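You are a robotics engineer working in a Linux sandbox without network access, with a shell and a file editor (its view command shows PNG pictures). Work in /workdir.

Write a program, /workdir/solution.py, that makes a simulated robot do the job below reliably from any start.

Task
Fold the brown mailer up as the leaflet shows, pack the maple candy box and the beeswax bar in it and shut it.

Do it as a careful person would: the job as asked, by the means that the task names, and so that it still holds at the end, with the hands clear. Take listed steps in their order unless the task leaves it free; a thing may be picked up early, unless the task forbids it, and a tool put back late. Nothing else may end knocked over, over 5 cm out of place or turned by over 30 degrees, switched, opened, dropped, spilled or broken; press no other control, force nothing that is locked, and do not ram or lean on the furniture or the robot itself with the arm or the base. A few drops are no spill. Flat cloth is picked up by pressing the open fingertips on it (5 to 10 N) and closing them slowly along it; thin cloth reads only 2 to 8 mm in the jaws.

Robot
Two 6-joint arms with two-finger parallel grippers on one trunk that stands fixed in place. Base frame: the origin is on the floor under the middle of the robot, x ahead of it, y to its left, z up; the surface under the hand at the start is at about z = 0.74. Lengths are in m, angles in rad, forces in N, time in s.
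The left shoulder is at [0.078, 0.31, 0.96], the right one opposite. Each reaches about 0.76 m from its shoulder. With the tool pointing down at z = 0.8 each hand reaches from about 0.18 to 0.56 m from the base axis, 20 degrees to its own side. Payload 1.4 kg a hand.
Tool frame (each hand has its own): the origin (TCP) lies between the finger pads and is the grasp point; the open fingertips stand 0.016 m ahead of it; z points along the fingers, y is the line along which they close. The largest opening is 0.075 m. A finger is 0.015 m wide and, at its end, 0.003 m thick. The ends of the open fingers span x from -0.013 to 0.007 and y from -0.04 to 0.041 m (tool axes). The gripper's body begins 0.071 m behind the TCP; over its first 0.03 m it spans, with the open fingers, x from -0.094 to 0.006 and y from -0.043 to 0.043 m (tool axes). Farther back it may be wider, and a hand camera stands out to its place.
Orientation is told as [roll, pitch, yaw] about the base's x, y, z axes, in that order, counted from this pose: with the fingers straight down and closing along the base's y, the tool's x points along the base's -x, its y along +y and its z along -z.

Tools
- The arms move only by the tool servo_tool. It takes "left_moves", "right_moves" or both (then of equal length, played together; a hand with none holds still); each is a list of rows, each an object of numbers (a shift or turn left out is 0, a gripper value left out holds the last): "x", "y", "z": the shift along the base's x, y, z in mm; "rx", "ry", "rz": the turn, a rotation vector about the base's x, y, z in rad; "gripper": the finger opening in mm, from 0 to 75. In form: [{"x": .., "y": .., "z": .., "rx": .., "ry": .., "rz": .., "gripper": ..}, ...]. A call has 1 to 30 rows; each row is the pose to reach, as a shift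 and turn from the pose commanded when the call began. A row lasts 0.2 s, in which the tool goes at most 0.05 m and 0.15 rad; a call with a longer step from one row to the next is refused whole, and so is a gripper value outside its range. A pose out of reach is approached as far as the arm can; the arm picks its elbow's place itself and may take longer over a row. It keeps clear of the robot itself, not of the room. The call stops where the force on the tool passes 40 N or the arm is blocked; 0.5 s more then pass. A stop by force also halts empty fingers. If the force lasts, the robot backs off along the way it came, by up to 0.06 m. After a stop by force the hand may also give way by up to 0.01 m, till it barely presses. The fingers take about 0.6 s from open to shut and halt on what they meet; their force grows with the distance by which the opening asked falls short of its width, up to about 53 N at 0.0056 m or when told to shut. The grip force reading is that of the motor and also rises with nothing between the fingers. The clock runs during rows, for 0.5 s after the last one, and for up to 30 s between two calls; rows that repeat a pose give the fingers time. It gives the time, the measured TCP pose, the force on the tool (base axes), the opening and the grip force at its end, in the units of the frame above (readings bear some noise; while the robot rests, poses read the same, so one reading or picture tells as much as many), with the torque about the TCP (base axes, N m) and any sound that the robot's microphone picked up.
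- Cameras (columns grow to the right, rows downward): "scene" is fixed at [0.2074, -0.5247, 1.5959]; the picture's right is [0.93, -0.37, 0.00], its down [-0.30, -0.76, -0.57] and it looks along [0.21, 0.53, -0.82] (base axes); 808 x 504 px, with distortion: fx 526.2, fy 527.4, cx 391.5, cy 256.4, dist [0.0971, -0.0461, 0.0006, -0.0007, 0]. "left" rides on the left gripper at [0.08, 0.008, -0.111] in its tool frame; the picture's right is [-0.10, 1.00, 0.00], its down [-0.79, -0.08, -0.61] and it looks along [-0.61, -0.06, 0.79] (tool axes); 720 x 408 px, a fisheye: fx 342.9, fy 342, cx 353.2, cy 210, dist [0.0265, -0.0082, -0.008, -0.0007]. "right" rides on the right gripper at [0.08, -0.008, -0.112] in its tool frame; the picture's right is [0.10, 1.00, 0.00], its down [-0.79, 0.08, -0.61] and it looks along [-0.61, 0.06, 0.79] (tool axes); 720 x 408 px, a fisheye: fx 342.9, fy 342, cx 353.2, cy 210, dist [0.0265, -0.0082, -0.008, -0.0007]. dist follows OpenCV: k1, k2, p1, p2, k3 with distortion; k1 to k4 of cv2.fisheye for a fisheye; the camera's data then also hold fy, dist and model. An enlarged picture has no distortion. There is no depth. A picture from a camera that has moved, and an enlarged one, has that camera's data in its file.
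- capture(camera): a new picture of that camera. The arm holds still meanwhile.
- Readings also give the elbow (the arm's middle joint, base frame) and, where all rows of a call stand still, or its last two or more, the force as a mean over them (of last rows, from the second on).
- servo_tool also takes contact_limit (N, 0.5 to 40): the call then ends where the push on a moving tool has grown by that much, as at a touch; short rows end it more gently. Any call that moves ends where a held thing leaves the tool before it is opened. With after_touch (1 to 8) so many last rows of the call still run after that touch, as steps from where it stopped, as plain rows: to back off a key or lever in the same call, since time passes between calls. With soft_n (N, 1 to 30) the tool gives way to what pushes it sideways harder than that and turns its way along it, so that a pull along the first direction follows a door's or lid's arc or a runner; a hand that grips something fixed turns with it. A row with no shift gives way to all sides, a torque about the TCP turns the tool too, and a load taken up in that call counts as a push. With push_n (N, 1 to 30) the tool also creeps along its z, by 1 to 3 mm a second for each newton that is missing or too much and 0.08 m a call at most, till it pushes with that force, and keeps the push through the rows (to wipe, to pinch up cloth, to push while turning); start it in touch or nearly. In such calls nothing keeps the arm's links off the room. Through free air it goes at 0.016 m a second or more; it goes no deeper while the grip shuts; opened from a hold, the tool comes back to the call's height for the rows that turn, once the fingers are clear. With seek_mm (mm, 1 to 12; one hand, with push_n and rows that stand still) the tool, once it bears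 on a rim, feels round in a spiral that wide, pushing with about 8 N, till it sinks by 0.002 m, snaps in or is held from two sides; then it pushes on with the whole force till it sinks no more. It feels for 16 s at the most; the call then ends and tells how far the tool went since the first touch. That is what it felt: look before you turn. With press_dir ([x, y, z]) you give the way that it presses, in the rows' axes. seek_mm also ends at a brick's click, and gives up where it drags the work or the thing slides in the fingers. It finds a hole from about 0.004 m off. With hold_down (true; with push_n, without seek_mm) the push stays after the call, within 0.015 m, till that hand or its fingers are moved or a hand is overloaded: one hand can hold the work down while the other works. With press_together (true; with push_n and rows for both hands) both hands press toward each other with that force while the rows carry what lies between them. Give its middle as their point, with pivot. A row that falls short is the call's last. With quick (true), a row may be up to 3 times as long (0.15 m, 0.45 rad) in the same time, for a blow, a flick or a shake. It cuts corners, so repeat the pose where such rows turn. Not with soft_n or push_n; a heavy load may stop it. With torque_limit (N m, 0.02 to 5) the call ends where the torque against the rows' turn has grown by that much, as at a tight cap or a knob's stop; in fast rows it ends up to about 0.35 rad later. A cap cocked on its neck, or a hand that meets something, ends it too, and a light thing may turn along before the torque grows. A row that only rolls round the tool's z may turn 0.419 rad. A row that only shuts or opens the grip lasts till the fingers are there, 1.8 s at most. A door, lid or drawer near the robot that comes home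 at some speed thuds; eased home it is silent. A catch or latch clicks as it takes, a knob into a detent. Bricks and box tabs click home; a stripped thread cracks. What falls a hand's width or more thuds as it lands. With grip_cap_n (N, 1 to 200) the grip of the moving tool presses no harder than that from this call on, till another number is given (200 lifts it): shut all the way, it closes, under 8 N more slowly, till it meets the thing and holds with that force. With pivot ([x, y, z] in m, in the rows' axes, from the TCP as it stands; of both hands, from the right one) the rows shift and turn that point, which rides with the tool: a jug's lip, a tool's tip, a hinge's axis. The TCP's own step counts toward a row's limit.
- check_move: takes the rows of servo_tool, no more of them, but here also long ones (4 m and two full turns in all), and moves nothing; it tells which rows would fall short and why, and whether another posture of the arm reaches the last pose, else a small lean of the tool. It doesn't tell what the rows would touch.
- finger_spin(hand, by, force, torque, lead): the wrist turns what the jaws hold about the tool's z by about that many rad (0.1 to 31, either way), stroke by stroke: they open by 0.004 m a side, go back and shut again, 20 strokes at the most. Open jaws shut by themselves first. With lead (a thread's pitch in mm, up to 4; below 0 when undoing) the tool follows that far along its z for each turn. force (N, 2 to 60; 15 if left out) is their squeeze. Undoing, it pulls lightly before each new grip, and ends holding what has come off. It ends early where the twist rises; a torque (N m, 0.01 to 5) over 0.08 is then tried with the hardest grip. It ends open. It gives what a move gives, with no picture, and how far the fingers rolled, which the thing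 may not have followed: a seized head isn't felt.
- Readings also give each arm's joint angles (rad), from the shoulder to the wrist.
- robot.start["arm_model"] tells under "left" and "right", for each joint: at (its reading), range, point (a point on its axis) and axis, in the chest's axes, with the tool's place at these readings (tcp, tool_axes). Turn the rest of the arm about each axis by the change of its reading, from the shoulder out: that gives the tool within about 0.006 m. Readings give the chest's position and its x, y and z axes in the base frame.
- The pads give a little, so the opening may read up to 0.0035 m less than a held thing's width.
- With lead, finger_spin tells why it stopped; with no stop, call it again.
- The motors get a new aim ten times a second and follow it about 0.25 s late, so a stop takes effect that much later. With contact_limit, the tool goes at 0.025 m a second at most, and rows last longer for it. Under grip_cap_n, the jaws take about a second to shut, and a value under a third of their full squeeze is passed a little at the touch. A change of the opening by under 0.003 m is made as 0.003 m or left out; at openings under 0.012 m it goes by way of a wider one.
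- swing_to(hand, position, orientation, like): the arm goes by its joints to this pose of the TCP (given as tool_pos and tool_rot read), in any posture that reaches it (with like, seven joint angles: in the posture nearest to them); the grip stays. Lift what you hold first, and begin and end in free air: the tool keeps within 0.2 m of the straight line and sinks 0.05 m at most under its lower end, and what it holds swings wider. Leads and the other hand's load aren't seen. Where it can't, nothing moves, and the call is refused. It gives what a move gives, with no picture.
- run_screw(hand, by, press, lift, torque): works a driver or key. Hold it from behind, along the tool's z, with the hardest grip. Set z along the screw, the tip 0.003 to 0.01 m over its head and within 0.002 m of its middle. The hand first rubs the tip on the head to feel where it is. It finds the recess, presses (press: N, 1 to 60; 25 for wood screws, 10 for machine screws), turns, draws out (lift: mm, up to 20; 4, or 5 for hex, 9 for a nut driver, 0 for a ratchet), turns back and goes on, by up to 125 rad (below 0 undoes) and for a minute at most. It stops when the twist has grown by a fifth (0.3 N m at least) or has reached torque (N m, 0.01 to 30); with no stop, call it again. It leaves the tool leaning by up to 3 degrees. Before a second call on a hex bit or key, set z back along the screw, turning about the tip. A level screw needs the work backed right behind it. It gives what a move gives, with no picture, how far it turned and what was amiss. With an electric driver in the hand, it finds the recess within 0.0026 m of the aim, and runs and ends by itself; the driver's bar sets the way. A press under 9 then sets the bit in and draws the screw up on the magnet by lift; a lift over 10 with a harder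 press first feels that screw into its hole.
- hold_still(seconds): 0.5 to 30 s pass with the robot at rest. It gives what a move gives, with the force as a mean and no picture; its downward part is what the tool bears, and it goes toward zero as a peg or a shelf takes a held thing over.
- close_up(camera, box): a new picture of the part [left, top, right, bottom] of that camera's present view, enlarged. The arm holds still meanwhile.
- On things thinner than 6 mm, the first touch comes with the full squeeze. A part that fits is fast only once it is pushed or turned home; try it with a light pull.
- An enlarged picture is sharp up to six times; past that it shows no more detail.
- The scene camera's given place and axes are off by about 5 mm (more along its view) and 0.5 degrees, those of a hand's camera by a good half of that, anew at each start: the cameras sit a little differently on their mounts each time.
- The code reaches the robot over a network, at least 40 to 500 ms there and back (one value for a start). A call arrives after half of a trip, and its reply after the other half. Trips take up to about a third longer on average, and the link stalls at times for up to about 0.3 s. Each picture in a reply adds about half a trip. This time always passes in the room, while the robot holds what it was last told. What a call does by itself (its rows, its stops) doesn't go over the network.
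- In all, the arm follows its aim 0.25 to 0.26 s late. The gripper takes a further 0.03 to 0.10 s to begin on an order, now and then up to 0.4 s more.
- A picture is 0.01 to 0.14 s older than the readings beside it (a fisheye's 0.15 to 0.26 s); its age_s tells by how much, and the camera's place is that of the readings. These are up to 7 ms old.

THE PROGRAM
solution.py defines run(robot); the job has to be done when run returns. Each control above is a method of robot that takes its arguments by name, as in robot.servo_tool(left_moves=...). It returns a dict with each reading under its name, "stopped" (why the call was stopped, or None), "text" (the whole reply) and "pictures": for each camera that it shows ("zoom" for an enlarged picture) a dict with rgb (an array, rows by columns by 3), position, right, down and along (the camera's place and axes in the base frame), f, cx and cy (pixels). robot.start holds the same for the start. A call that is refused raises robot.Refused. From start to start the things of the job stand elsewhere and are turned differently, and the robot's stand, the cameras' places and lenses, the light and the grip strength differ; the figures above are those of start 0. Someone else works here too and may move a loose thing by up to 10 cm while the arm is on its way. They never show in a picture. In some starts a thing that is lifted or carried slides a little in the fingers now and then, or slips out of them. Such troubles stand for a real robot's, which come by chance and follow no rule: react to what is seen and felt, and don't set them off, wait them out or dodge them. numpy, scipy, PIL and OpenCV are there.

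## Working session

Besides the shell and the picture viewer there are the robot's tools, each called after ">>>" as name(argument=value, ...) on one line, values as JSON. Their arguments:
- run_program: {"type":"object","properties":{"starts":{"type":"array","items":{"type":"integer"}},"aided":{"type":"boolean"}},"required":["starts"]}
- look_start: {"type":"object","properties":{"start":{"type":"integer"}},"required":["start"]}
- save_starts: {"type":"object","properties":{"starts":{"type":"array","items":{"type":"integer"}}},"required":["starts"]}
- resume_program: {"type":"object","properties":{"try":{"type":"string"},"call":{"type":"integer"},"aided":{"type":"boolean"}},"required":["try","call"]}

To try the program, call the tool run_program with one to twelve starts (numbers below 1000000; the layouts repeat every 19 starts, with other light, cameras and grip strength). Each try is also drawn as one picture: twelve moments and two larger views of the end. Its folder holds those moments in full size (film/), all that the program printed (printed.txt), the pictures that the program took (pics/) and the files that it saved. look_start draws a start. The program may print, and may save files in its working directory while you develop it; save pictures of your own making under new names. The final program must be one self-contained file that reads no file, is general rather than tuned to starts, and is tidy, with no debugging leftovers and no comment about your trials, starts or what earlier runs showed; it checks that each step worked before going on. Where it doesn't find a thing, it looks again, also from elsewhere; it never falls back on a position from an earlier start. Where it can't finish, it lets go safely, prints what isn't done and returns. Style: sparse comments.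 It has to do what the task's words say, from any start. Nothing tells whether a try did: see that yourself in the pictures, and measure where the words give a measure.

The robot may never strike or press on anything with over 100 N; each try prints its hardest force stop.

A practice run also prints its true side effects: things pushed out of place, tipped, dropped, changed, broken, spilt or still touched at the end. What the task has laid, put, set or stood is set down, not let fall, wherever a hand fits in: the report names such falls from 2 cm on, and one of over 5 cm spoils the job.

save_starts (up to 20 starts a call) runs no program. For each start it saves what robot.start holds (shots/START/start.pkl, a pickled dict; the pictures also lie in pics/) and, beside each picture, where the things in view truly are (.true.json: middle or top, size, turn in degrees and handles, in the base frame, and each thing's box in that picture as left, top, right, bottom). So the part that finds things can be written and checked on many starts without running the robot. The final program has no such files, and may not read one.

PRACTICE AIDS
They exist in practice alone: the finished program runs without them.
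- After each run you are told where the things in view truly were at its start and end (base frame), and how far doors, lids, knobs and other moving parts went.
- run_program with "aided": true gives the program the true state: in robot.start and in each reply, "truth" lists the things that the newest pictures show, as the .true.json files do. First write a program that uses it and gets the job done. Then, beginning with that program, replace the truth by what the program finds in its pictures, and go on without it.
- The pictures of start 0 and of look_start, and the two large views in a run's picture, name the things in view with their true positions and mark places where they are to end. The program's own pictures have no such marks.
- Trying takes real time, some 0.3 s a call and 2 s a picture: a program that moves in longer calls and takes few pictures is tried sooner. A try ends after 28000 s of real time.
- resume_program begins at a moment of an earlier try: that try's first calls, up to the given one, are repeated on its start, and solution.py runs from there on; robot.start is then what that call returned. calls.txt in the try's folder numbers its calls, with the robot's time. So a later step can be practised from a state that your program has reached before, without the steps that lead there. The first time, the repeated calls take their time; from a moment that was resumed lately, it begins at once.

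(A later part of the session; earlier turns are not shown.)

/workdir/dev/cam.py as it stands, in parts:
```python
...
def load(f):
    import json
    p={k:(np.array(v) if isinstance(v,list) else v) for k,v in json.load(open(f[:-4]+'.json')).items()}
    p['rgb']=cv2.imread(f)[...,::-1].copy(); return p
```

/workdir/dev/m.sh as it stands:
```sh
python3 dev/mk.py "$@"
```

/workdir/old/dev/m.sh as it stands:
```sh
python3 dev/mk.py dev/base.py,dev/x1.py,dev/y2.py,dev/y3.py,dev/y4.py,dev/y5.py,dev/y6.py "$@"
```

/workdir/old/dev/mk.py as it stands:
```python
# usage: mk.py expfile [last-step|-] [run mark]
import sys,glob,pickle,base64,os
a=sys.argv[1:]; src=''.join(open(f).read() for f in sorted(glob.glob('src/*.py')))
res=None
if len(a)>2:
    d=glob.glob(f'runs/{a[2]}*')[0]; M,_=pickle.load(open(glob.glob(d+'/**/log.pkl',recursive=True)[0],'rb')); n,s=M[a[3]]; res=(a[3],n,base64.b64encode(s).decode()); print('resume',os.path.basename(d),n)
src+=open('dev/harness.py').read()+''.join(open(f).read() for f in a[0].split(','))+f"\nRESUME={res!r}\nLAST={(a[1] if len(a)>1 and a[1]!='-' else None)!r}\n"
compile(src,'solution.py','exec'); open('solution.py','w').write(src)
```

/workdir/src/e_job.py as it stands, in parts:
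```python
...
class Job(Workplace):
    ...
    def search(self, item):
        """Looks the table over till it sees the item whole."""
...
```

View /tmp/m0.png

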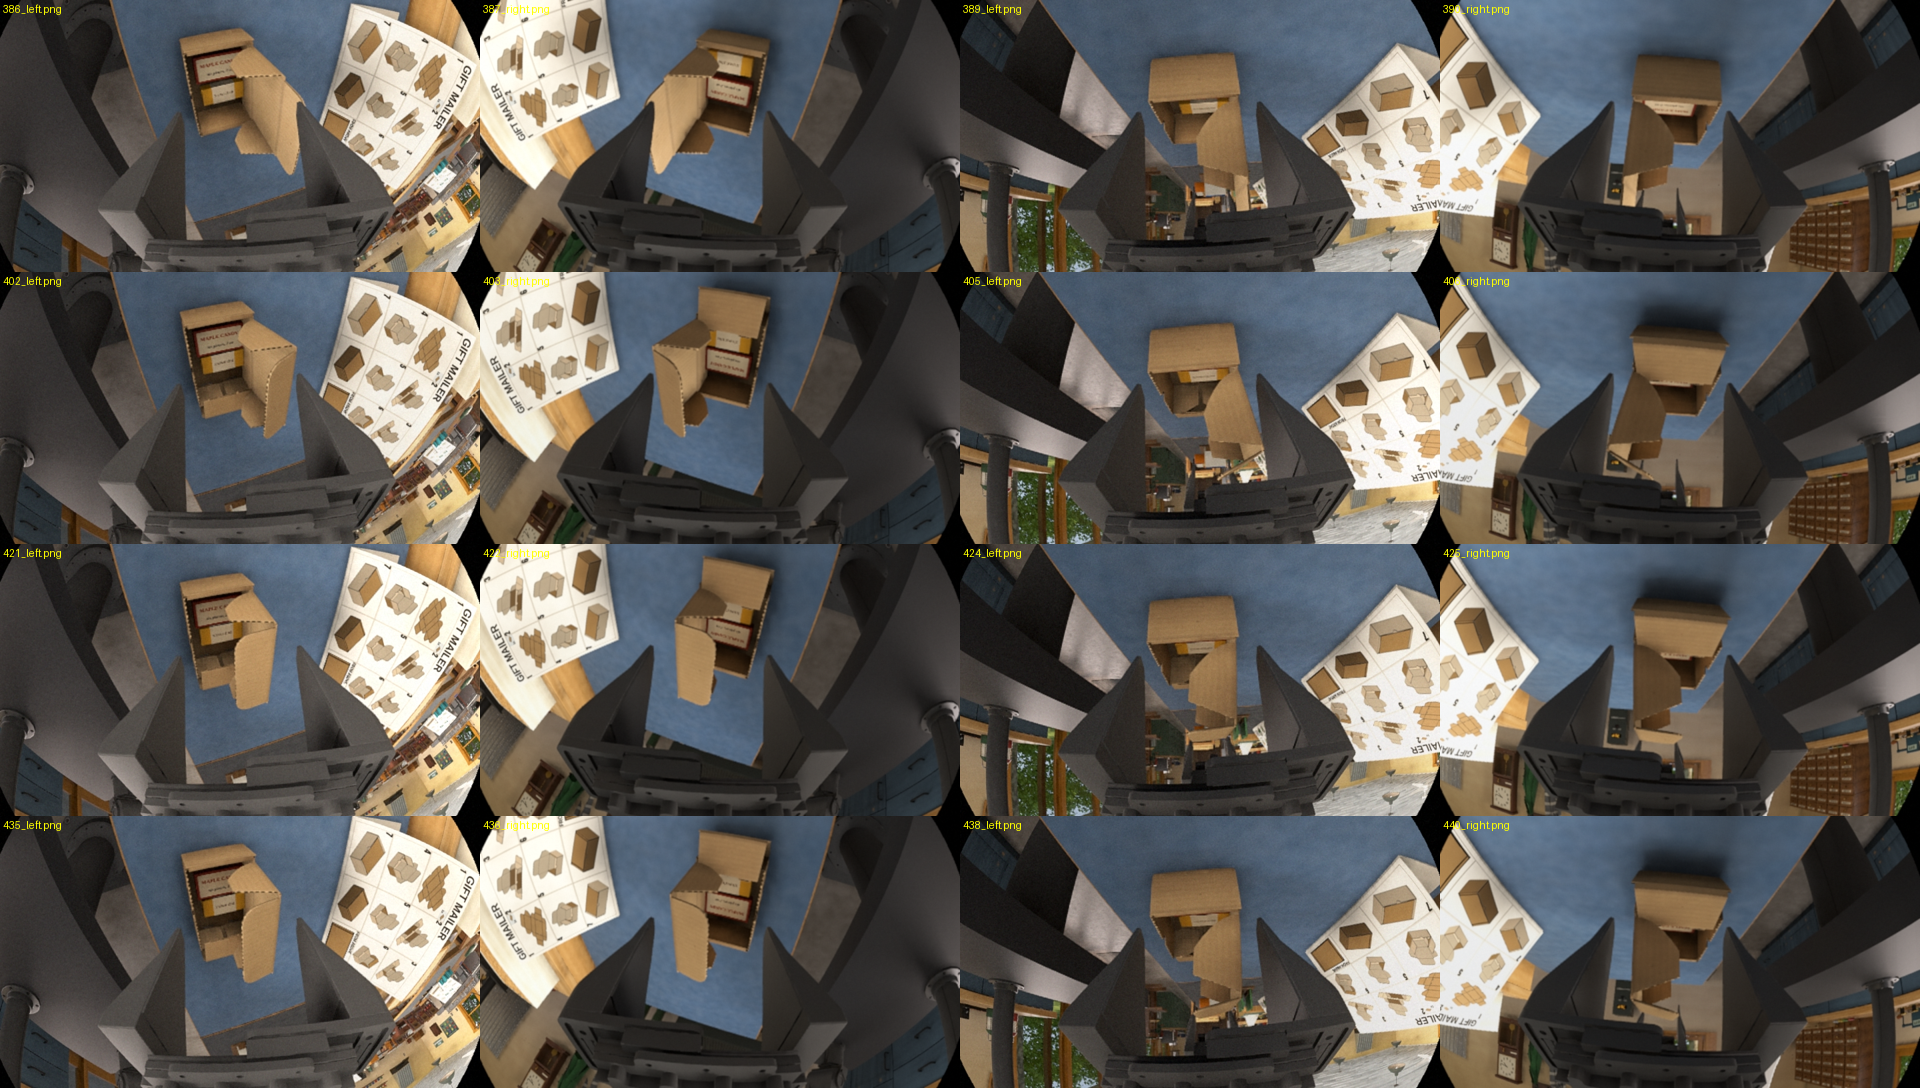

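```bash
cd /workdir && python3 - <<'E'
from PIL import Image, ImageDraw
import glob,os
d='runs/108_start111/pics/'
names=[('274_left','277_left'),('298_left','301_left'),('325_left','328_left'),('345_left','348_left'),('357_left','360_left'),('371_left','374_left'),('386_left','389_left'),('402_left','405_left')]
im=Image.new('RGB',(4*450,2*520))
for k,(a,b) in enumerate(names):
    p=Image.open(d+a+'.png').crop((250,30,430,238)).resize((450,520),Image.LANCZOS); ImageDraw.Draw(p).text((3,3),a,fill='yellow'); im.paste(p,(k%4*450,k//4*520))
im.save('/tmp/m0.png')
E
```

```text
(no output)
```

View /tmp/m0.png

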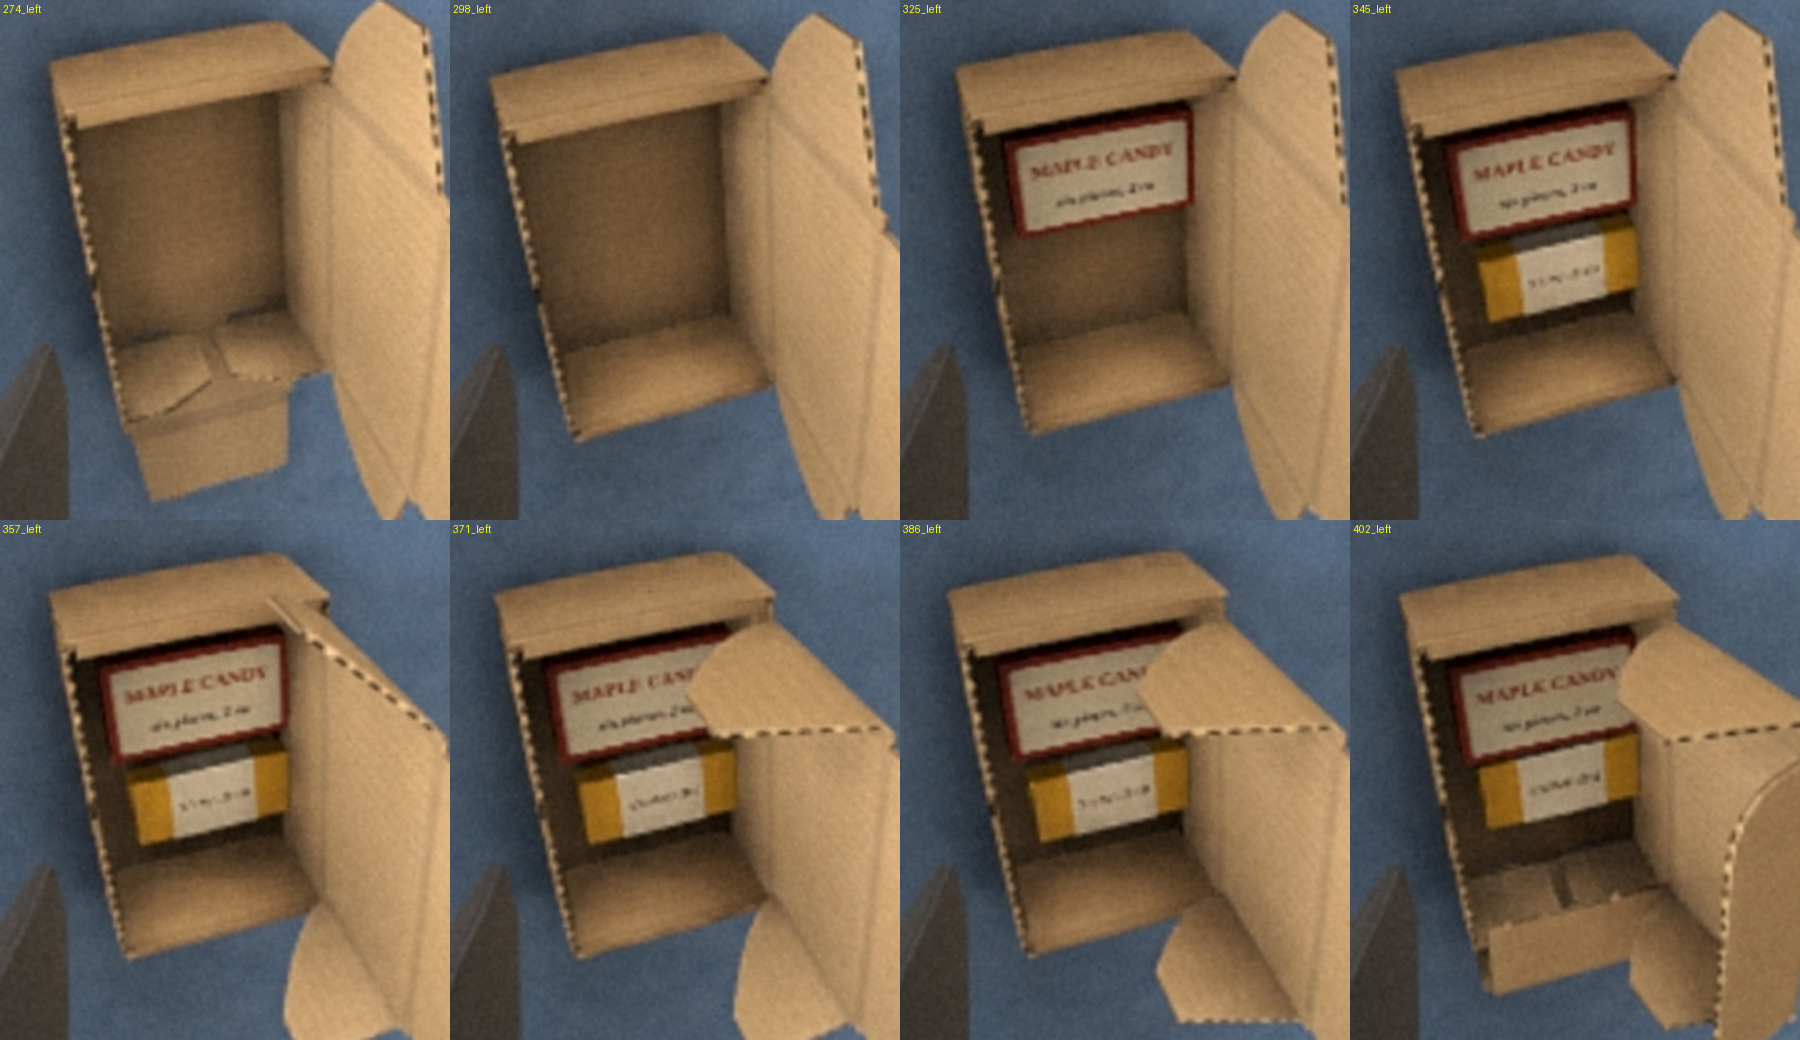

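```bash
cd /workdir && for d in runs/10[0-7]_* runs/09[5-9]_*; do if grep -q "squeezed" $d/printed.txt; then echo "--- $d"; grep -E "squeezed|palm|click|= roll" $d/printed.txt | cut -c1-175 | awk '/squeezed|palm|click|= roll/' | sed -E 's/ \| [^ ]+ / | /' ; fi; done > /tmp/clicks.txt; grep -c . /tmp/clicks.txt; python3 - <<'E'
import re
cur=None; out=[]
for l in open('/tmp/clicks.txt'):
    if l.startswith('---'): print(); print(l.strip()[9:],end=': ')
    elif 'squeezed' in l: print('sq g'+re.search(r' g(\d+)',l)[1],end=' ')
    elif 'palm' in l: print('p',end=' ')
    elif 'click' in l: print('C'*l.count('click'),end=' ')
    elif '= roll' in l: print('|',end=' ')
E
echo; for d in runs/104_* runs/108_*; do python3 - $d <<'E'
import sys
L=[l.split() for l in open(sys.argv[1]+'/calls.txt')]
s=''.join({'servo_tool':'s','capture':'c','swing_to':'W','hold_still':'h'}[l[3]] for l in L)
i=s.index('WW'); print(sys.argv[1][5:], s[i:i+75])
E
done
```

```text
354

101_start40: sq g9 CC p p | sq g9 CC p p | 
101_start42: sq g9 CC p p | sq g9 CC p p | 
101_start48: sq g10 CC p p | sq g9 CC p p | 
101_start49: sq g9 CC p p | sq g9 CC p p | 
101_start50: sq g9 CC p p | sq g9 CC p p | 
101_start51: sq g9 CC p p | sq g9 CC p p | 
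101_start52: sq g9 CC p p | sq g9 CC p p | 
101_start53: sq g9 CC p p | sq g10 CC p p | 
101_start54: sq g11 p p CC | sq g9 CC p p | 
101_start55: sq g10 p CC p | sq g9 CC p p | 
102_start51: sq g9 CC p p | sq g9 CC p p | 
102_start52: sq g9 CC p p | sq g9 CC p p | 
102_start54: sq g9 CC p p | sq g9 CC p p | 
102_start55: sq g9 CC p p | sq g9 CC p p | 
102_start56: sq g10 p CC p | sq g10 CC p p | 
102_start57: sq g11 p CC | sq g9 CC p p | 
102_start58: sq g9 CC p p | sq g9 CC p p | 
102_start59: sq g9 CC p p | sq g9 CC p p | 
102_start60: sq g9 CC p p | sq g10 CC p p | 
102_start61: sq g9 CC p p | sq g9 CC p p | 
095_start15: sq g9 p CC | sq g10 CC p | 
095_start18: sq g9 CC p | sq g9 CC p | 
095_start23: sq g9 CC p | sq g9 CC p | 
095_start28: sq g9 CC p | sq g9 CC p | 
095_start33: sq g9 CC p | sq g9 CC p | 
095_start36: sq g9 CC p | sq g9 CC p | 
098_start38: sq g9 CC p | sq g9 CC p | 
098_start39: sq g9 CC p | sq g9 CC p | 
098_start41: sq g9 p CC | sq g9 CC p | 
098_start42: sq g9 CC p | sq g9 CC p | 
098_start43: sq g9 CC p | sq g9 CC p | 
098_start44: sq g9 p CC | sq g9 CC p | 
098_start45: sq g9 CC p | sq g9 CC p | 
098_start46: sq g9 CC p | sq g9 CC p | 
098_start47: sq g9 CC p | sq g9 CC p | 
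104_start62 WWsccsccssssccsccssssssssccsccsssssssssshsssccsccssssccsccsssccsccsssssssss
104_start63 WWsccsccscscsssssssscsssssssssssssWsccsccsssccsccssssssssccsccssssssssssssh
104_start64 WWsssssssssssssssccsccsWWsssssssssssssssccsccsWWsssssssssssssssccsccssscsss
104_start65 WWsssssssssssssssccsccsWWsssssssssssssssccsccssscssssssssssccsccssscsssssss
104_start66 WWsccsccssssccsccssssssssccsccssssssssssshsssccsccssssccsccsssccsccssssssss
104_start67 WWsssssssssssssssccsccsWWsssssssssssssssccsccssscssssssssssccsccssscsssssss
104_start68 WWsccsccsssccsccssssssssssccsccsssssshssssccsccssssssccsccsssshssshsssccscc
104_start69 WWsccsccsssssWWsccsccssssssssccsccssssssssssshsssccsccssssccsccsssccsccssss
104_start72 WWsccsccsssccsccssssssssccsccssssssssssshsssccsccssssccsccsssccsccsssssssss
104_start80 WWsccsccsssssWWsccsccsssssWWsccsccssssssssccsccssssssssssshsssccsccssssccsc
108_start100 WWsssssssssssssssccsccsWWsssssssssssssssccsccssscssssssssssccsccssscsssssss
108_start101 WWsssssssssssssssccsccsWWsssssssssssssssccsccssscssssssssssccsccssscsssssss
108_start102 WWsssssssssssssssccsccsWWsssssssssssssssccsccssscssssssssssccsccssscsssssss
108_start103 WWsssssssssssssssccsccsWWsssssssssssssssccsccssscsccscssssssssssccsccssscss
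108_start104 WWsssssssssssssssccsccsWWsssssssssssssssccsccssscssssssssssccsccssscsssssss
108_start105 WWsssssssssssssssccsccsWWsssssssssssssssccsccssscssssssssssccsccssscsssssss
108_start106 WWsssssssssssssssccsccsWWsssssssssssssssccsccssscssssssssssccsccssscsssssss
108_start107 WWsssssssssssssssccsccsWWsssssssssssssssccsccssscssssssssssccsccssscsssssss
108_start108 WWsssssssssssssssccsccsWWsssssssssssssssccsccssscssssssssssccsccssscsssssss
108_start109 WWsssssssssssssssccsccsWWsssssssssssssssccsccssscscssssssssssccsccssscsssss
108_start110 WWsssssssssssssssccsccsWWsssssssssssssssccsccssscssssssssssccsccssscsssssss
108_start111 WWsssssssssssssssccsccsWWsssssssssssssssccsccssssssssscssssssssssccsccssscs
```

```bash
cd /workdir && TRIES=4 dev/m.sh rollR && grep -n "^LAST\|^RESUME\|^FAULT\|^TRIES" solution.py | cut -c1-200; cat dev/mk.py
```

```text
1731:RESUME=None
1732:LAST='rollR'
1733:TRIES=4
1734:FAULT=''
# usage: mk.py [last-step|-] [run mark]
import sys,glob,pickle,base64,os
a=sys.argv[1:]; src=''.join(open(f).read() for f in sorted(glob.glob('src/*.py')))
res=None
if len(a)>1:
    d=glob.glob(f'runs/{a[1]}' if '_' in a[1] else f'runs/{a[1]}*')[0]; M,_=pickle.load(open(d+'/log.pkl','rb')); n,s=M[a[2]]; res=(a[2],n,base64.b64encode(s).decode()); print('resume',os.path.basename(d),n)
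src+=open('dev/harness.py').read()+f"\nRESUME={res!r}\nLAST={(a[0] if a and a[0]!='-' else None)!r}\nTRIES={os.environ.get('TRIES',2)}\nFAULT={os.environ.get('FAULT','')!r}\n"
compile(src,'solution.py','exec'); open('solution.py','w').write(src)
```

>>> run_program(starts=[111], aided=true)

```text
start 111: the program ran to its end; ended at 682 s after 259 calls; force stops 0; side effects: none; picture: runs/109_start111/film.png
truly, at the start (base frame, m): brown mailer middle [0.371, 0.027, 0.741], turned -89.0 degrees; maple candy box middle [0.602, 0.358, 0.749], turned 35.0 degrees; brown mailer inside top [0.375, 0.027, 0.743], turned -89.0 degrees; beeswax bar middle [0.559, -0.158, 0.748], turned 158.0 degrees; end wall middle [0.415, -0.78, 0.798], turned -90.0 degrees; comb frame middle [0.415, -0.82, 0.792], turned -90.0 degrees; brown mailer right inner wall middle [0.375, -0.163, 0.741], turned to 0.0 degrees (shut 90.0, open 0.0); entrance wall middle [0.415, -0.86, 0.798], turned -90.0 degrees; brown mailer left inner wall middle [0.367, 0.216, 0.741], turned to 0.0 degrees (shut 90.0, open 0.0); brown mailer right wall top middle [0.374, -0.128, 0.741], turned to 0.0 degrees (shut 90.0, open 0.0); brown mailer left wall top middle [0.368, 0.181, 0.741], turned to 0.0 degrees (shut 90.0, open 0.0); comb frame middle [0.415, -0.9, 0.792], turned -90.0 degrees
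truly, at the end (base frame, m): brown mailer middle [0.377, 0.003, 0.741], turned -89.0 degrees; maple candy box middle [0.451, 0.414, 0.749], turned 0.0 degrees; beeswax bar middle [0.455, -0.408, 0.748], turned 180.0 degrees; brown mailer right lid wing middle [0.436, -0.096, 0.857], turned to -3.8 degrees (shut 90.0, open 0.0); brown mailer left lid wing middle [0.431, 0.104, 0.857], turned to 0.0 degrees (shut 90.0, open 0.0); brown mailer right wall top middle [0.378, -0.082, 0.804], turned to 92.1 degrees (shut 90.0, open 0.0); brown mailer left wall top middle [0.375, 0.088, 0.804], turned to 91.2 degrees (shut 90.0, open 0.0); brown mailer right outer wall middle [0.378, -0.085, 0.773], turned to 89.6 degrees (shut 90.0, open 0.0); brown mailer left outer wall middle [0.375, 0.092, 0.773], turned to 89.6 degrees (shut 90.0, open 0.0); brown mailer right back ear middle [0.409, -0.081, 0.772], turned to 89.5 degrees (shut 90.0, open 0.0); brown mailer right inner wall middle [0.378, -0.078, 0.773], turned to 87.3 degrees (shut 90.0, open 0.0); brown mailer left back ear middle [0.406, 0.089, 0.772], turned to 89.5 degrees (shut 90.0, open 0.0); brown mailer left inner wall middle [0.375, 0.085, 0.773], turned to 88.1 degrees (shut 90.0, open 0.0); brown mailer right front ear middle [0.348, -0.082, 0.772], turned to 89.5 degrees (shut 90.0, open 0.0); brown mailer left front ear middle [0.344, 0.088, 0.772], turned to 89.5 degrees (shut 90.0, open 0.0); brown mailer lid middle [0.433, 0.004, 0.857], turned to -0.6 degrees (shut 90.0, open 0.0)
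truly, parts that move: brown mailer right inner wall turns from 90 (shut) to 0 (open) degrees: 0 at the start, 0 to 108.9 on the way, 87.3 at the end; brown mailer left inner wall turns from 90 (shut) to 0 (open) degrees: 0 at the start, 0 to 110.7 on the way, 88.1 at the end; brown mailer right wall top turns from 90 (shut) to 0 (open) degrees: 0 at the start, 0 to 97 on the way, 92.1 at the end; brown mailer left wall top turns from 90 (shut) to 0 (open) degrees: 0 at the start, -0.3 to 91.2 on the way, 91.2 at the end; brown mailer left outer wall turns from 90 (shut) to 0 (open) degrees: -0 at the start, -1.3 to 90.4 on the way, 89.6 at the end; brown mailer left front ear turns from 90 (shut) to 0 (open) degrees: -0 at the start, -28.8 to 155.7 on the way, 89.5 at the end; brown mailer left back ear turns from 90 (shut) to 0 (open) degrees: 0 at the start, -26.1 to 153.2 on the way, 89.5 at the end; brown mailer right outer wall turns from 90 (shut) to 0 (open) degrees: -0 at the start, -0 to 90.4 on the way, 89.6 at the end
```

```bash
cd /workdir && sed -n '/= stand/,$p' runs/109_start111/printed.txt | cut -c1-230 | grep -v '^ *$'; diff <(cut -d' ' -f1,2 runs/109_start111/calls.txt) <(head -259 runs/108_start111/calls.txt| cut -d' ' -f1,2) | tail -3
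```

```text
213   563s = stand    | 378,4,1,0d,t0 back=86? lid=3? Rw=-4
218   582s take front r [-62.2  45.9  32.6] e[-0.2  0.9 -0.8] F[-0.8  0.1  2.8] g2 | 378,4,1,0d,t0 
222   589s set        r [-55.3  47.9  33.8] e[ 1.   2.9 -0.5] F[-0.5  3.8 21. ] g2 | 378,2,1,0d,t0 front=86 back=83 Lo=14 Lt=9 Li=8
223   593s up         l [ 29.9  80.1 110.8] e[ 0.3 -1.9  2. ] F[-0.8  1.3  0.9] g72 | 378,2,1,0d,t0 Lo=90 Lt=7 Li=6
224   596s 102        l [27.9 40.5 55. ] e[-2.2  0.2 -3.1] F[-0.4  0.6  4.1] g68 | 378,2,0,0d,t0 Lt=89 Li=20
225   600s squeezed   l [28.4 80.6 17.3] e[-1.4  0.2  0.6] F[ 2.5 -9.6  1. ] g9 | 378,5,2,1d,t1 Lfe=90 Lt=69 Li=111
   !! 227 ['heard: click, click']
227   604s palm       l [27.9 87.1  9.7] e[-2.1  2.1 -2.3] F[-4.   0.7 29.4] g10 | 378,5,0,1d,t0 back=88 Lt=91 Li=90
228   606s palm       l [26.9 85.1  9.5] e[-3.1  0.1 -2.5] F[-1.9 -0.2 33.2] g14 | 378,5,0,1d,t0 Li=88
   saw rollL 11 160 [-0.1  1.  -0.4] 
236   622s = rollL    | 378,5,0,1d,t0 
241   641s take front l [-55.7  46.6  33.5] e[-0.3  1.6 -0.9] F[-0.3  0.1  2.4] g2 | 377,5,1,1d,t0 
245   649s set        l [-57.1  44.   34.3] e[-0.8 -1.  -0. ] F[ 0.3  0.6 19. ] g2 | 377,3,2,1d,t2 front=88 Ro=15 Rt=8 Ri=8
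246   652s up         r [ 30.5  80.4 111.3] e[ 1.  -1.7  2.4] F[-1.1  1.5  1.6] g72 | 377,3,2,1d,t2 back=90? Ro=90 Rt=10 Ri=9
247   655s 102        r [26.5 40.6 53.3] e[-3.9  0.3 -4.8] F[-0.3 -0.3  1.8] g68 | 377,3,1,1d,t0 front=87 back=88 Rt=97 Ri=12
248   659s squeezed   r [27.7 82.1 16.7] e[-2.1  1.6 -0. ] F[ 2.  -6.3 -1.6] g9 | 378,3,2,1d,t2 Rfe=90 Rt=71 Ri=109
   !! 250 ['heard: click, click']
250   663s palm       r [26.9 87.7  9.5] e[-3.1  2.7 -2.5] F[-3.7  2.  27.3] g10 | 378,3,0,1d,t0 Rt=91 Ri=89
251   665s palm       r [27.2 88.3  8.8] e[-2.8  3.3 -3.2] F[-1.2  0.4 31. ] g16 | 378,3,0,1d,t0 Ri=87
   saw rollR 12 132 [-0.7  0.9 -0.2] 
259   681s = rollR    | 377,3,0,1d,t0 front=89? back=89? lid=-1
real 866
> 257 690.7
> 258 690.9
> 259 691.2
```

```bash
cd /workdir && cat > solution.py <<'E'
def run(robot):
    r = robot.start
    print({k: v for k, v in r.items() if k in ('time', 'heard', 'right_tool_pos', 'right_tool_rot', 'right_wrist_force', 'right_finger_gap', 'right_gripper_force', 'left_wrist_force', 'left_finger_gap')})
    for t in r['truth']:
        if t['name'] == 'brown mailer' or 'right' in t['name'] or 'front wall' in t['name']:
            print({k: t.get(k) for k in ('name', 'centre', 'now', 'yaw', 'tilt', 'pivot')})
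E
python3 - <<'E'
import pickle
M,log=pickle.load(open('/workdir/runs/109_start111/log.pkl','rb'))
for n,name,r in log:
    if n in (248,249,250,251):
        print(n,{k: v for k, v in r.items() if k in ('time', 'heard', 'right_tool_pos', 'right_tool_rot', 'right_wrist_force', 'right_finger_gap', 'right_gripper_force', 'left_wrist_force', 'left_finger_gap')})
        for t in r['truth']:
            if t['name'] == 'brown mailer' or 'right' in t['name'] or 'front wall' in t['name']:
                print('  ',{k: t.get(k) for k in ('name', 'centre', 'now', 'yaw', 'tilt','pivot')})
E
```

```text
248 {'time': 658.9, 'left_wrist_force': [0.1, -0.6, 19.2], 'left_finger_gap': 0.0024, 'right_tool_pos': [0.3977, -0.0828, 0.7653], 'right_tool_rot': [0.119, -0.738, -0.056], 'right_wrist_force': [1.9, 6.3, -1.6], 'right_finger_gap': 0.0092, 'right_gripper_force': 56.1}
   {'name': 'brown mailer', 'centre': [0.378, 0.003, 0.743], 'now': None, 'yaw': -89.0, 'tilt': 2, 'pivot': None}
   {'name': 'brown mailer right back ear', 'centre': [0.41, -0.081, 0.775], 'now': 89.5, 'yaw': None, 'tilt': None, 'pivot': [0.434, -0.08, 0.777]}
   {'name': 'brown mailer right outer wall', 'centre': [0.379, -0.085, 0.775], 'now': 89.9, 'yaw': None, 'tilt': None, 'pivot': [0.38, -0.085, 0.743]}
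   {'name': 'brown mailer right inner wall', 'centre': [0.379, -0.079, 0.777], 'now': 108.9, 'yaw': None, 'tilt': None, 'pivot': [0.378, -0.079, 0.808]}
   {'name': 'brown mailer right wall top', 'centre': [0.378, -0.082, 0.807], 'now': 71.2, 'yaw': None, 'tilt': None, 'pivot': [0.378, -0.085, 0.806]}
   {'name': 'brown mailer right front ear', 'centre': [0.348, -0.083, 0.773], 'now': 89.5, 'yaw': None, 'tilt': None, 'pivot': [0.324, -0.083, 0.774]}
   {'name': 'brown mailer front wall', 'centre': [0.322, 0.002, 0.773], 'now': 87.8, 'yaw': None, 'tilt': None, 'pivot': [0.324, 0.002, 0.741]}
249 {'time': 660.2, 'left_wrist_force': [0.8, 0.4, 18.5], 'left_finger_gap': 0.002, 'right_tool_pos': [0.3968, -0.0813, 0.7631], 'right_tool_rot': [0.035, -0.731, -0.012], 'right_wrist_force': [-2.7, -2.0, 1.9], 'right_finger_gap': 0.0092, 'right_gripper_force': 7.0}
   {'name': 'brown mailer', 'centre': [0.378, 0.003, 0.742], 'now': None, 'yaw': -89.0, 'tilt': 1, 'pivot': None}
   {'name': 'brown mailer right back ear', 'centre': [0.411, -0.081, 0.773], 'now': 89.8, 'yaw': None, 'tilt': None, 'pivot': [0.435, -0.08, 0.775]}
   {'name': 'brown mailer right outer wall', 'centre': [0.38, -0.085, 0.774], 'now': 90.3, 'yaw': None, 'tilt': None, 'pivot': [0.38, -0.085, 0.742]}
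   {'name': 'brown mailer right inner wall', 'centre': [0.379, -0.078, 0.776], 'now': 104.8, 'yaw': None, 'tilt': None, 'pivot': [0.379, -0.078, 0.807]}
   {'name': 'brown mailer right wall top', 'centre': [0.379, -0.081, 0.806], 'now': 75.4, 'yaw': None, 'tilt': None, 'pivot': [0.379, -0.085, 0.805]}
   {'name': 'brown mailer right front ear', 'centre': [0.348, -0.083, 0.773], 'now': 89.8, 'yaw': None, 'tilt': None, 'pivot': [0.324, -0.083, 0.774]}
   {'name': 'brown mailer front wall', 'centre': [0.322, 0.002, 0.773], 'now': 87.1, 'yaw': None, 'tilt': None, 'pivot': [0.324, 0.002, 0.741]}
250 {'time': 663.0, 'left_wrist_force': [-0.8, 1.0, 19.3], 'left_finger_gap': 0.002, 'right_tool_pos': [0.3917, -0.0854, 0.7527], 'right_tool_rot': [-0.01, -0.709, 0.019], 'right_wrist_force': [-3.7, -2.0, 27.3], 'right_finger_gap': 0.0096, 'right_gripper_force': 7.7, 'heard': 'click, click'}
   {'name': 'brown mailer', 'centre': [0.378, 0.003, 0.741], 'now': None, 'yaw': -89.0, 'tilt': 0, 'pivot': None}
   {'name': 'brown mailer right back ear', 'centre': [0.411, -0.081, 0.772], 'now': 90.0, 'yaw': None, 'tilt': None, 'pivot': [0.435, -0.08, 0.774]}
   {'name': 'brown mailer right outer wall', 'centre': [0.38, -0.085, 0.773], 'now': 90.4, 'yaw': None, 'tilt': None, 'pivot': [0.38, -0.085, 0.741]}
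   {'name': 'brown mailer right inner wall', 'centre': [0.38, -0.078, 0.773], 'now': 89.4, 'yaw': None, 'tilt': None, 'pivot': [0.38, -0.078, 0.804]}
   {'name': 'brown mailer right wall top', 'centre': [0.38, -0.081, 0.804], 'now': 91.0, 'yaw': None, 'tilt': None, 'pivot': [0.38, -0.085, 0.804]}
   {'name': 'brown mailer right front ear', 'centre': [0.348, -0.082, 0.773], 'now': 90.0, 'yaw': None, 'tilt': None, 'pivot': [0.324, -0.083, 0.774]}
   {'name': 'brown mailer front wall', 'centre': [0.322, 0.002, 0.773], 'now': 86.5, 'yaw': None, 'tilt': None, 'pivot': [0.324, 0.002, 0.741]}
251 {'time': 665.3, 'left_wrist_force': [0.1, 2.5, 19.3], 'left_finger_gap': 0.002, 'right_tool_pos': [0.3907, -0.0859, 0.751], 'right_tool_rot': [-0.01, -0.703, 0.021], 'right_wrist_force': [-1.2, -0.4, 31.0], 'right_finger_gap': 0.0156, 'right_gripper_force': 0.7}
   {'name': 'brown mailer', 'centre': [0.378, 0.003, 0.741], 'now': None, 'yaw': -89.0, 'tilt': 0, 'pivot': None}
   {'name': 'brown mailer right back ear', 'centre': [0.411, -0.081, 0.772], 'now': 89.5, 'yaw': None, 'tilt': None, 'pivot': [0.434, -0.08, 0.774]}
   {'name': 'brown mailer right inner wall', 'centre': [0.38, -0.078, 0.773], 'now': 87.2, 'yaw': None, 'tilt': None, 'pivot': [0.38, -0.079, 0.804]}
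   {'name': 'brown mailer right outer wall', 'centre': [0.38, -0.085, 0.773], 'now': 89.6, 'yaw': None, 'tilt': None, 'pivot': [0.38, -0.085, 0.741]}
   {'name': 'brown mailer right wall top', 'centre': [0.38, -0.082, 0.804], 'now': 92.1, 'yaw': None, 'tilt': None, 'pivot': [0.38, -0.086, 0.804]}
   {'name': 'brown mailer right front ear', 'centre': [0.348, -0.083, 0.773], 'now': 89.5, 'yaw': None, 'tilt': None, 'pivot': [0.324, -0.083, 0.774]}
   {'name': 'brown mailer front wall', 'centre': [0.322, 0.002, 0.773], 'now': 86.6, 'yaw': None, 'tilt': None, 'pivot': [0.324, 0.002, 0.741]}
```

>>> resume_program(try="108_start111", call=248, aided=true)

```text
start 111: the program ran to its end; ended at 669 s after 0 calls; force stops 0; side effects: gift box front is still touched; gift box right side is still touched; gift box right inner is still touched; picture: runs/110_start111/film.png
truly, at the start (base frame, m): brown mailer middle [0.371, 0.027, 0.741], turned -89.0 degrees; maple candy box middle [0.602, 0.358, 0.749], turned 35.0 degrees; brown mailer inside top [0.375, 0.027, 0.743], turned -89.0 degrees; beeswax bar middle [0.559, -0.158, 0.748], turned 158.0 degrees; end wall middle [0.415, -0.78, 0.798], turned -90.0 degrees; comb frame middle [0.415, -0.82, 0.792], turned -90.0 degrees; brown mailer right inner wall middle [0.375, -0.163, 0.741], turned to 0.0 degrees (shut 90.0, open 0.0); entrance wall middle [0.415, -0.86, 0.798], turned -90.0 degrees; brown mailer left inner wall middle [0.367, 0.216, 0.741], turned to 0.0 degrees (shut 90.0, open 0.0); brown mailer right wall top middle [0.374, -0.128, 0.741], turned to 0.0 degrees (shut 90.0, open 0.0); brown mailer left wall top middle [0.368, 0.181, 0.741], turned to 0.0 degrees (shut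 90.0, open 0.0); comb frame middle [0.415, -0.9, 0.792], turned -90.0 degrees
truly, at the end (base frame, m): brown mailer middle [0.38, 0.011, 0.743], turned -89.0 degrees; maple candy box middle [0.453, 0.414, 0.749], turned 0.0 degrees; brown mailer inside top [0.384, 0.011, 0.745], turned -89.0 degrees; beeswax bar middle [0.457, -0.409, 0.748], turned 179.0 degrees; brown mailer right back ear middle [0.412, -0.074, 0.775], turned to 89.5 degrees (shut 90.0, open 0.0); brown mailer right outer wall middle [0.381, -0.078, 0.775], turned to 89.8 degrees (shut 90.0, open 0.0); brown mailer right inner wall middle [0.38, -0.071, 0.778], turned to 109.0 degrees (shut 90.0, open 0.0); brown mailer left front ear middle [0.346, 0.095, 0.773], turned to 89.5 degrees (shut 90.0, open 0.0); brown mailer right wall top middle [0.379, -0.075, 0.807], turned to 69.6 degrees (shut 90.0, open 0.0); brown mailer right front ear middle [0.35, -0.075, 0.773], turned to 89.5 degrees (shut 90.0, open 0.0); brown mailer front wall middle [0.324, 0.009, 0.773], turned to 88.6 degrees (shut 90.0, open 0.0); brown mailer left inner wall middle [0.377, 0.092, 0.775], turned to 89.1 degrees (shut 90.0, open 0.0); brown mailer left wall top middle [0.376, 0.096, 0.806], turned to 90.2 degrees (shut 90.0, open 0.0); brown mailer left outer wall middle [0.377, 0.099, 0.775], turned to 89.5 degrees (shut 90.0, open 0.0); brown mailer left back ear middle [0.408, 0.096, 0.775], turned to 89.5 degrees (shut 90.0, open 0.0); brown mailer back wall middle [0.434, 0.012, 0.777], turned to 88.1 degrees (shut 90.0, open 0.0)
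truly, parts that move: brown mailer right inner wall turns from 90 (shut) to 0 (open) degrees: 0 at the start, 0 to 109 on the way, 109 at the end; brown mailer left inner wall turns from 90 (shut) to 0 (open) degrees: 0 at the start, 0 to 110.4 on the way, 89.1 at the end; brown mailer right wall top turns from 90 (shut) to 0 (open) degrees: 0 at the start, -0.1 to 98.6 on the way, 69.6 at the end; brown mailer left wall top turns from 90 (shut) to 0 (open) degrees: 0 at the start, -0.3 to 91 on the way, 90.2 at the end; brown mailer left outer wall turns from 90 (shut) to 0 (open) degrees: -0 at the start, -1.4 to 90.4 on the way, 89.5 at the end; brown mailer left front ear turns from 90 (shut) to 0 (open) degrees: -0 at the start, -29.1 to 152.8 on the way, 89.5 at the end; brown mailer left back ear turns from 90 (shut) to 0 (open) degrees: 0 at the start, -26.1 to 152.6 on the way, 89.5 at the end; brown mailer right outer wall turns from 90 (shut) to 0 (open) degrees: -0 at the start, -0 to 90.4 on the way, 89.8 at the end
{'time': 668.6, 'left_wrist_force': [-0.2, -0.4, 18.1], 'left_finger_gap': 0.002, 'right_tool_pos': [0.4015, -0.0754, 0.7665], 'right_tool_rot': [0.155, -0.735, -0.082], 'right_wrist_force': [2.5, 5.9, -0.5], 'right_finger_gap': 0.0104, 'right_gripper_force': 49.0}
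{'name': 'brown mailer', 'centre': [0.38, 0.011, 0.743], 'now': None, 'yaw': -89.0, 'tilt': 2, 'pivot': None}
{'name': 'brown mailer right back ear', 'centre': [0.412, -0.074, 0.775], 'now': 89.5, 'yaw': None, 'tilt': None, 'pivot': [0.435, -0.073, 0.777]}
{'name': 'brown mailer right outer wall', 'centre': [0.381, -0.078, 0.775], 'now': 89.8, 'yaw': None, 'tilt': None, 'pivot': [0.382, -0.078, 0.743]}
{'name': 'brown mailer right inner wall', 'centre': [0.38, -0.071, 0.778], 'now': 109.0, 'yaw': None, 'tilt': None, 'pivot': [0.379, -0.071, 0.809]}
{'name': 'brown mailer right wall top', 'centre': [0.379, -0.075, 0.807], 'now': 69.6, 'yaw': None, 'tilt': None, 'pivot': [0.38, -0.078, 0.806]}
{'name': 'brown mailer right front ear', 'centre': [0.35, -0.075, 0.773], 'now': 89.5, 'yaw': None, 'tilt': None, 'pivot': [0.326, -0.075, 0.774]}
{'name': 'brown mailer front wall', 'centre': [0.324, 0.009, 0.773], 'now': 88.6, 'yaw': None, 'tilt': None, 'pivot': [0.326, 0.009, 0.741]}
```

>>> resume_program(try="108_start111", call=250, aided=true)

```text
start 111: the program ran to its end; ended at 673 s after 0 calls; force stops 0; side effects: gift box front is still touched; gift box right side is still touched; gift box right inner is still touched; gift box right roll is still touched; picture: runs/111_start111/film.png
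truly, at the start (base frame, m): brown mailer middle [0.371, 0.027, 0.741], turned -89.0 degrees; maple candy box middle [0.602, 0.358, 0.749], turned 35.0 degrees; brown mailer inside top [0.375, 0.027, 0.743], turned -89.0 degrees; beeswax bar middle [0.559, -0.158, 0.748], turned 158.0 degrees; end wall middle [0.415, -0.78, 0.798], turned -90.0 degrees; comb frame middle [0.415, -0.82, 0.792], turned -90.0 degrees; brown mailer right inner wall middle [0.375, -0.163, 0.741], turned to 0.0 degrees (shut 90.0, open 0.0); entrance wall middle [0.415, -0.86, 0.798], turned -90.0 degrees; brown mailer left inner wall middle [0.367, 0.216, 0.741], turned to 0.0 degrees (shut 90.0, open 0.0); brown mailer right wall top middle [0.374, -0.128, 0.741], turned to 0.0 degrees (shut 90.0, open 0.0); brown mailer left wall top middle [0.368, 0.181, 0.741], turned to 0.0 degrees (shut 90.0, open 0.0); comb frame middle [0.415, -0.9, 0.792], turned -90.0 degrees
truly, at the end (base frame, m): brown mailer middle [0.38, 0.011, 0.741], turned -89.0 degrees; maple candy box middle [0.453, 0.414, 0.749], turned 0.0 degrees; beeswax bar middle [0.457, -0.409, 0.748], turned 179.0 degrees; brown mailer right back ear middle [0.413, -0.074, 0.772], turned to 89.6 degrees (shut 90.0, open 0.0); brown mailer right outer wall middle [0.382, -0.078, 0.773], turned to 90.1 degrees (shut 90.0, open 0.0); brown mailer right inner wall middle [0.381, -0.071, 0.776], turned to 109.6 degrees (shut 90.0, open 0.0); brown mailer left front ear middle [0.346, 0.095, 0.773], turned to 89.4 degrees (shut 90.0, open 0.0); brown mailer right wall top middle [0.382, -0.074, 0.806], turned to 69.2 degrees (shut 90.0, open 0.0); brown mailer right front ear middle [0.35, -0.075, 0.773], turned to 89.6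 degrees (shut 90.0, open 0.0); brown mailer front wall middle [0.324, 0.009, 0.773], turned to 87.1 degrees (shut 90.0, open 0.0); brown mailer left inner wall middle [0.378, 0.092, 0.774], turned to 89.1 degrees (shut 90.0, open 0.0); brown mailer left wall top middle [0.378, 0.096, 0.805], turned to 90.2 degrees (shut 90.0, open 0.0); brown mailer left outer wall middle [0.378, 0.099, 0.773], turned to 89.5 degrees (shut 90.0, open 0.0); brown mailer back wall middle [0.435, 0.012, 0.773], turned to 88.1 degrees (shut 90.0, open 0.0); brown mailer right lid wing middle [0.439, -0.088, 0.857], turned to -3.9 degrees (shut 90.0, open 0.0); brown mailer lid middle [0.435, 0.012, 0.857], turned to 2.3 degrees (shut 90.0, open 0.0)
truly, parts that move: brown mailer right inner wall turns from 90 (shut) to 0 (open) degrees: 0 at the start, 0 to 109.6 on the way, 109.6 at the end; brown mailer left inner wall turns from 90 (shut) to 0 (open) degrees: 0 at the start, 0 to 89.1 on the way, 89.1 at the end; brown mailer right wall top turns from 90 (shut) to 0 (open) degrees: 0 at the start, 0 to 69.6 on the way, 69.2 at the end; brown mailer left wall top turns from 90 (shut) to 0 (open) degrees: 0 at the start, 0 to 90.2 on the way, 90.2 at the end; brown mailer right back ear turns from 90 (shut) to 0 (open) degrees: 89.5 at the start, 89.5 to 89.6 on the way, 89.6 at the end; brown mailer right outer wall turns from 90 (shut) to 0 (open) degrees: 89.8 at the start, 89.8 to 90.1 on the way, 90.1 at the end; brown mailer left front ear turns from 90 (shut) to 0 (open) degrees: 89.5 at the start, 89.4 to 89.5 on the way, 89.4 at the end; brown mailer right front ear turns from 90 (shut) to 0 (open) degrees: 89.5 at the start, 89.5 to 89.6 on the way, 89.6 at the end
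{'time': 672.6, 'left_wrist_force': [0.5, 1.4, 19.0], 'left_finger_gap': 0.002, 'right_tool_pos': [0.3947, -0.0787, 0.754], 'right_tool_rot': [0.012, -0.709, 0.003], 'right_wrist_force': [-1.9, -2.4, 28.2], 'right_finger_gap': 0.0104, 'right_gripper_force': 4.6}
{'name': 'brown mailer', 'centre': [0.38, 0.011, 0.741], 'now': None, 'yaw': -89.0, 'tilt': 0, 'pivot': None}
{'name': 'brown mailer right back ear', 'centre': [0.413, -0.074, 0.772], 'now': 89.6, 'yaw': None, 'tilt': None, 'pivot': [0.437, -0.073, 0.774]}
{'name': 'brown mailer right outer wall', 'centre': [0.382, -0.078, 0.773], 'now': 90.1, 'yaw': None, 'tilt': None, 'pivot': [0.382, -0.078, 0.741]}
{'name': 'brown mailer right inner wall', 'centre': [0.381, -0.071, 0.776], 'now': 109.6, 'yaw': None, 'tilt': None, 'pivot': [0.381, -0.071, 0.807]}
{'name': 'brown mailer right wall top', 'centre': [0.382, -0.074, 0.806], 'now': 69.2, 'yaw': None, 'tilt': None, 'pivot': [0.382, -0.078, 0.805]}
{'name': 'brown mailer right front ear', 'centre': [0.35, -0.075, 0.773], 'now': 89.6, 'yaw': None, 'tilt': None, 'pivot': [0.326, -0.076, 0.774]}
{'name': 'brown mailer front wall', 'centre': [0.324, 0.009, 0.773], 'now': 87.1, 'yaw': None, 'tilt': None, 'pivot': [0.326, 0.009, 0.741]}
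{'name': 'brown mailer right lid wing', 'centre': [0.439, -0.088, 0.857], 'now': -3.9, 'yaw': None, 'tilt': None, 'pivot': [0.437, -0.065, 0.855]}
```

>>> resume_program(try="108_start111", call=259, aided=true)

```text
start 111: the program ran to its end; ended at 691 s after 0 calls; force stops 0; side effects: none; picture: runs/112_start111/film.png
truly, at the start (base frame, m): brown mailer middle [0.371, 0.027, 0.741], turned -89.0 degrees; maple candy box middle [0.602, 0.358, 0.749], turned 35.0 degrees; brown mailer inside top [0.375, 0.027, 0.743], turned -89.0 degrees; beeswax bar middle [0.559, -0.158, 0.748], turned 158.0 degrees; end wall middle [0.415, -0.78, 0.798], turned -90.0 degrees; comb frame middle [0.415, -0.82, 0.792], turned -90.0 degrees; brown mailer right inner wall middle [0.375, -0.163, 0.741], turned to 0.0 degrees (shut 90.0, open 0.0); entrance wall middle [0.415, -0.86, 0.798], turned -90.0 degrees; brown mailer left inner wall middle [0.367, 0.216, 0.741], turned to 0.0 degrees (shut 90.0, open 0.0); brown mailer right wall top middle [0.374, -0.128, 0.741], turned to 0.0 degrees (shut 90.0, open 0.0); brown mailer left wall top middle [0.368, 0.181, 0.741], turned to 0.0 degrees (shut 90.0, open 0.0); comb frame middle [0.415, -0.9, 0.792], turned -90.0 degrees
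truly, at the end (base frame, m): brown mailer middle [0.379, 0.01, 0.741], turned -89.0 degrees; maple candy box middle [0.453, 0.414, 0.749], turned 0.0 degrees; beeswax bar middle [0.457, -0.409, 0.748], turned 179.0 degrees; brown mailer left lid wing middle [0.433, 0.112, 0.857], turned to 0.1 degrees (shut 90.0, open 0.0); brown mailer right lid wing middle [0.438, -0.089, 0.857], turned to -3.9 degrees (shut 90.0, open 0.0); brown mailer right wall top middle [0.381, -0.075, 0.806], turned to 69.5 degrees (shut 90.0, open 0.0); brown mailer left wall top middle [0.378, 0.096, 0.805], turned to 90.2 degrees (shut 90.0, open 0.0); brown mailer right outer wall middle [0.381, -0.078, 0.773], turned to 89.9 degrees (shut 90.0, open 0.0); brown mailer left outer wall middle [0.378, 0.099, 0.773], turned to 89.5 degrees (shut 90.0, open 0.0); brown mailer right inner wall middle [0.381, -0.071, 0.776], turned to 109.1 degrees (shut 90.0, open 0.0); brown mailer right back ear middle [0.412, -0.074, 0.772], turned to 89.5 degrees (shut 90.0, open 0.0); brown mailer left back ear middle [0.409, 0.096, 0.772], turned to 89.5 degrees (shut 90.0, open 0.0); brown mailer left inner wall middle [0.378, 0.092, 0.774], turned to 89.1 degrees (shut 90.0, open 0.0); brown mailer right front ear middle [0.35, -0.075, 0.772], turned to 89.5 degrees (shut 90.0, open 0.0); brown mailer left front ear middle [0.347, 0.095, 0.772], turned to 89.5 degrees (shut 90.0, open 0.0); brown mailer lid middle [0.435, 0.012, 0.857], turned to 2.3 degrees (shut 90.0, open 0.0)
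truly, parts that move: brown mailer right inner wall turns from 90 (shut) to 0 (open) degrees: 0 at the start, 0 to 109.6 on the way, 109.1 at the end; brown mailer left inner wall turns from 90 (shut) to 0 (open) degrees: 0 at the start, 0 to 89.1 on the way, 89.1 at the end; brown mailer right wall top turns from 90 (shut) to 0 (open) degrees: 0 at the start, 0 to 70.1 on the way, 69.5 at the end; brown mailer left wall top turns from 90 (shut) to 0 (open) degrees: 0 at the start, 0 to 90.2 on the way, 90.2 at the end; brown mailer right back ear turns from 90 (shut) to 0 (open) degrees: 89.5 at the start, 89.5 to 89.6 on the way, 89.5 at the end; brown mailer right outer wall turns from 90 (shut) to 0 (open) degrees: 89.8 at the start, 89.8 to 90.1 on the way, 89.9 at the end; brown mailer left front ear turns from 90 (shut) to 0 (open) degrees: 89.5 at the start, 89.4 to 89.5 on the way, 89.5 at the end; brown mailer right front ear turns from 90 (shut) to 0 (open) degrees: 89.5 at the start, 89.5 to 89.6 on the way, 89.5 at the end
{'time': 691.2, 'left_wrist_force': [-1.4, -0.7, -0.3], 'left_finger_gap': 0.0752, 'right_tool_pos': [0.3921, -0.1925, 0.8909], 'right_tool_rot': [0.072, -0.602, 1.503], 'right_wrist_force': [-1.1, 1.1, -0.5], 'right_finger_gap': 0.0752, 'right_gripper_force': 0.1}
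{'name': 'brown mailer', 'centre': [0.379, 0.01, 0.741], 'now': None, 'yaw': -89.0, 'tilt': 0, 'pivot': None}
{'name': 'brown mailer right lid wing', 'centre': [0.438, -0.089, 0.857], 'now': -3.9, 'yaw': None, 'tilt': None, 'pivot': [0.436, -0.065, 0.855]}
{'name': 'brown mailer right wall top', 'centre': [0.381, -0.075, 0.806], 'now': 69.5, 'yaw': None, 'tilt': None, 'pivot': [0.381, -0.078, 0.805]}
{'name': 'brown mailer right outer wall', 'centre': [0.381, -0.078, 0.773], 'now': 89.9, 'yaw': None, 'tilt': None, 'pivot': [0.381, -0.078, 0.741]}
{'name': 'brown mailer right inner wall', 'centre': [0.381, -0.071, 0.776], 'now': 109.1, 'yaw': None, 'tilt': None, 'pivot': [0.381, -0.072, 0.807]}
{'name': 'brown mailer right back ear', 'centre': [0.412, -0.074, 0.772], 'now': 89.5, 'yaw': None, 'tilt': None, 'pivot': [0.436, -0.073, 0.774]}
{'name': 'brown mailer right front ear', 'centre': [0.35, -0.075, 0.772], 'now': 89.5, 'yaw': None, 'tilt': None, 'pivot': [0.326, -0.075, 0.774]}
```

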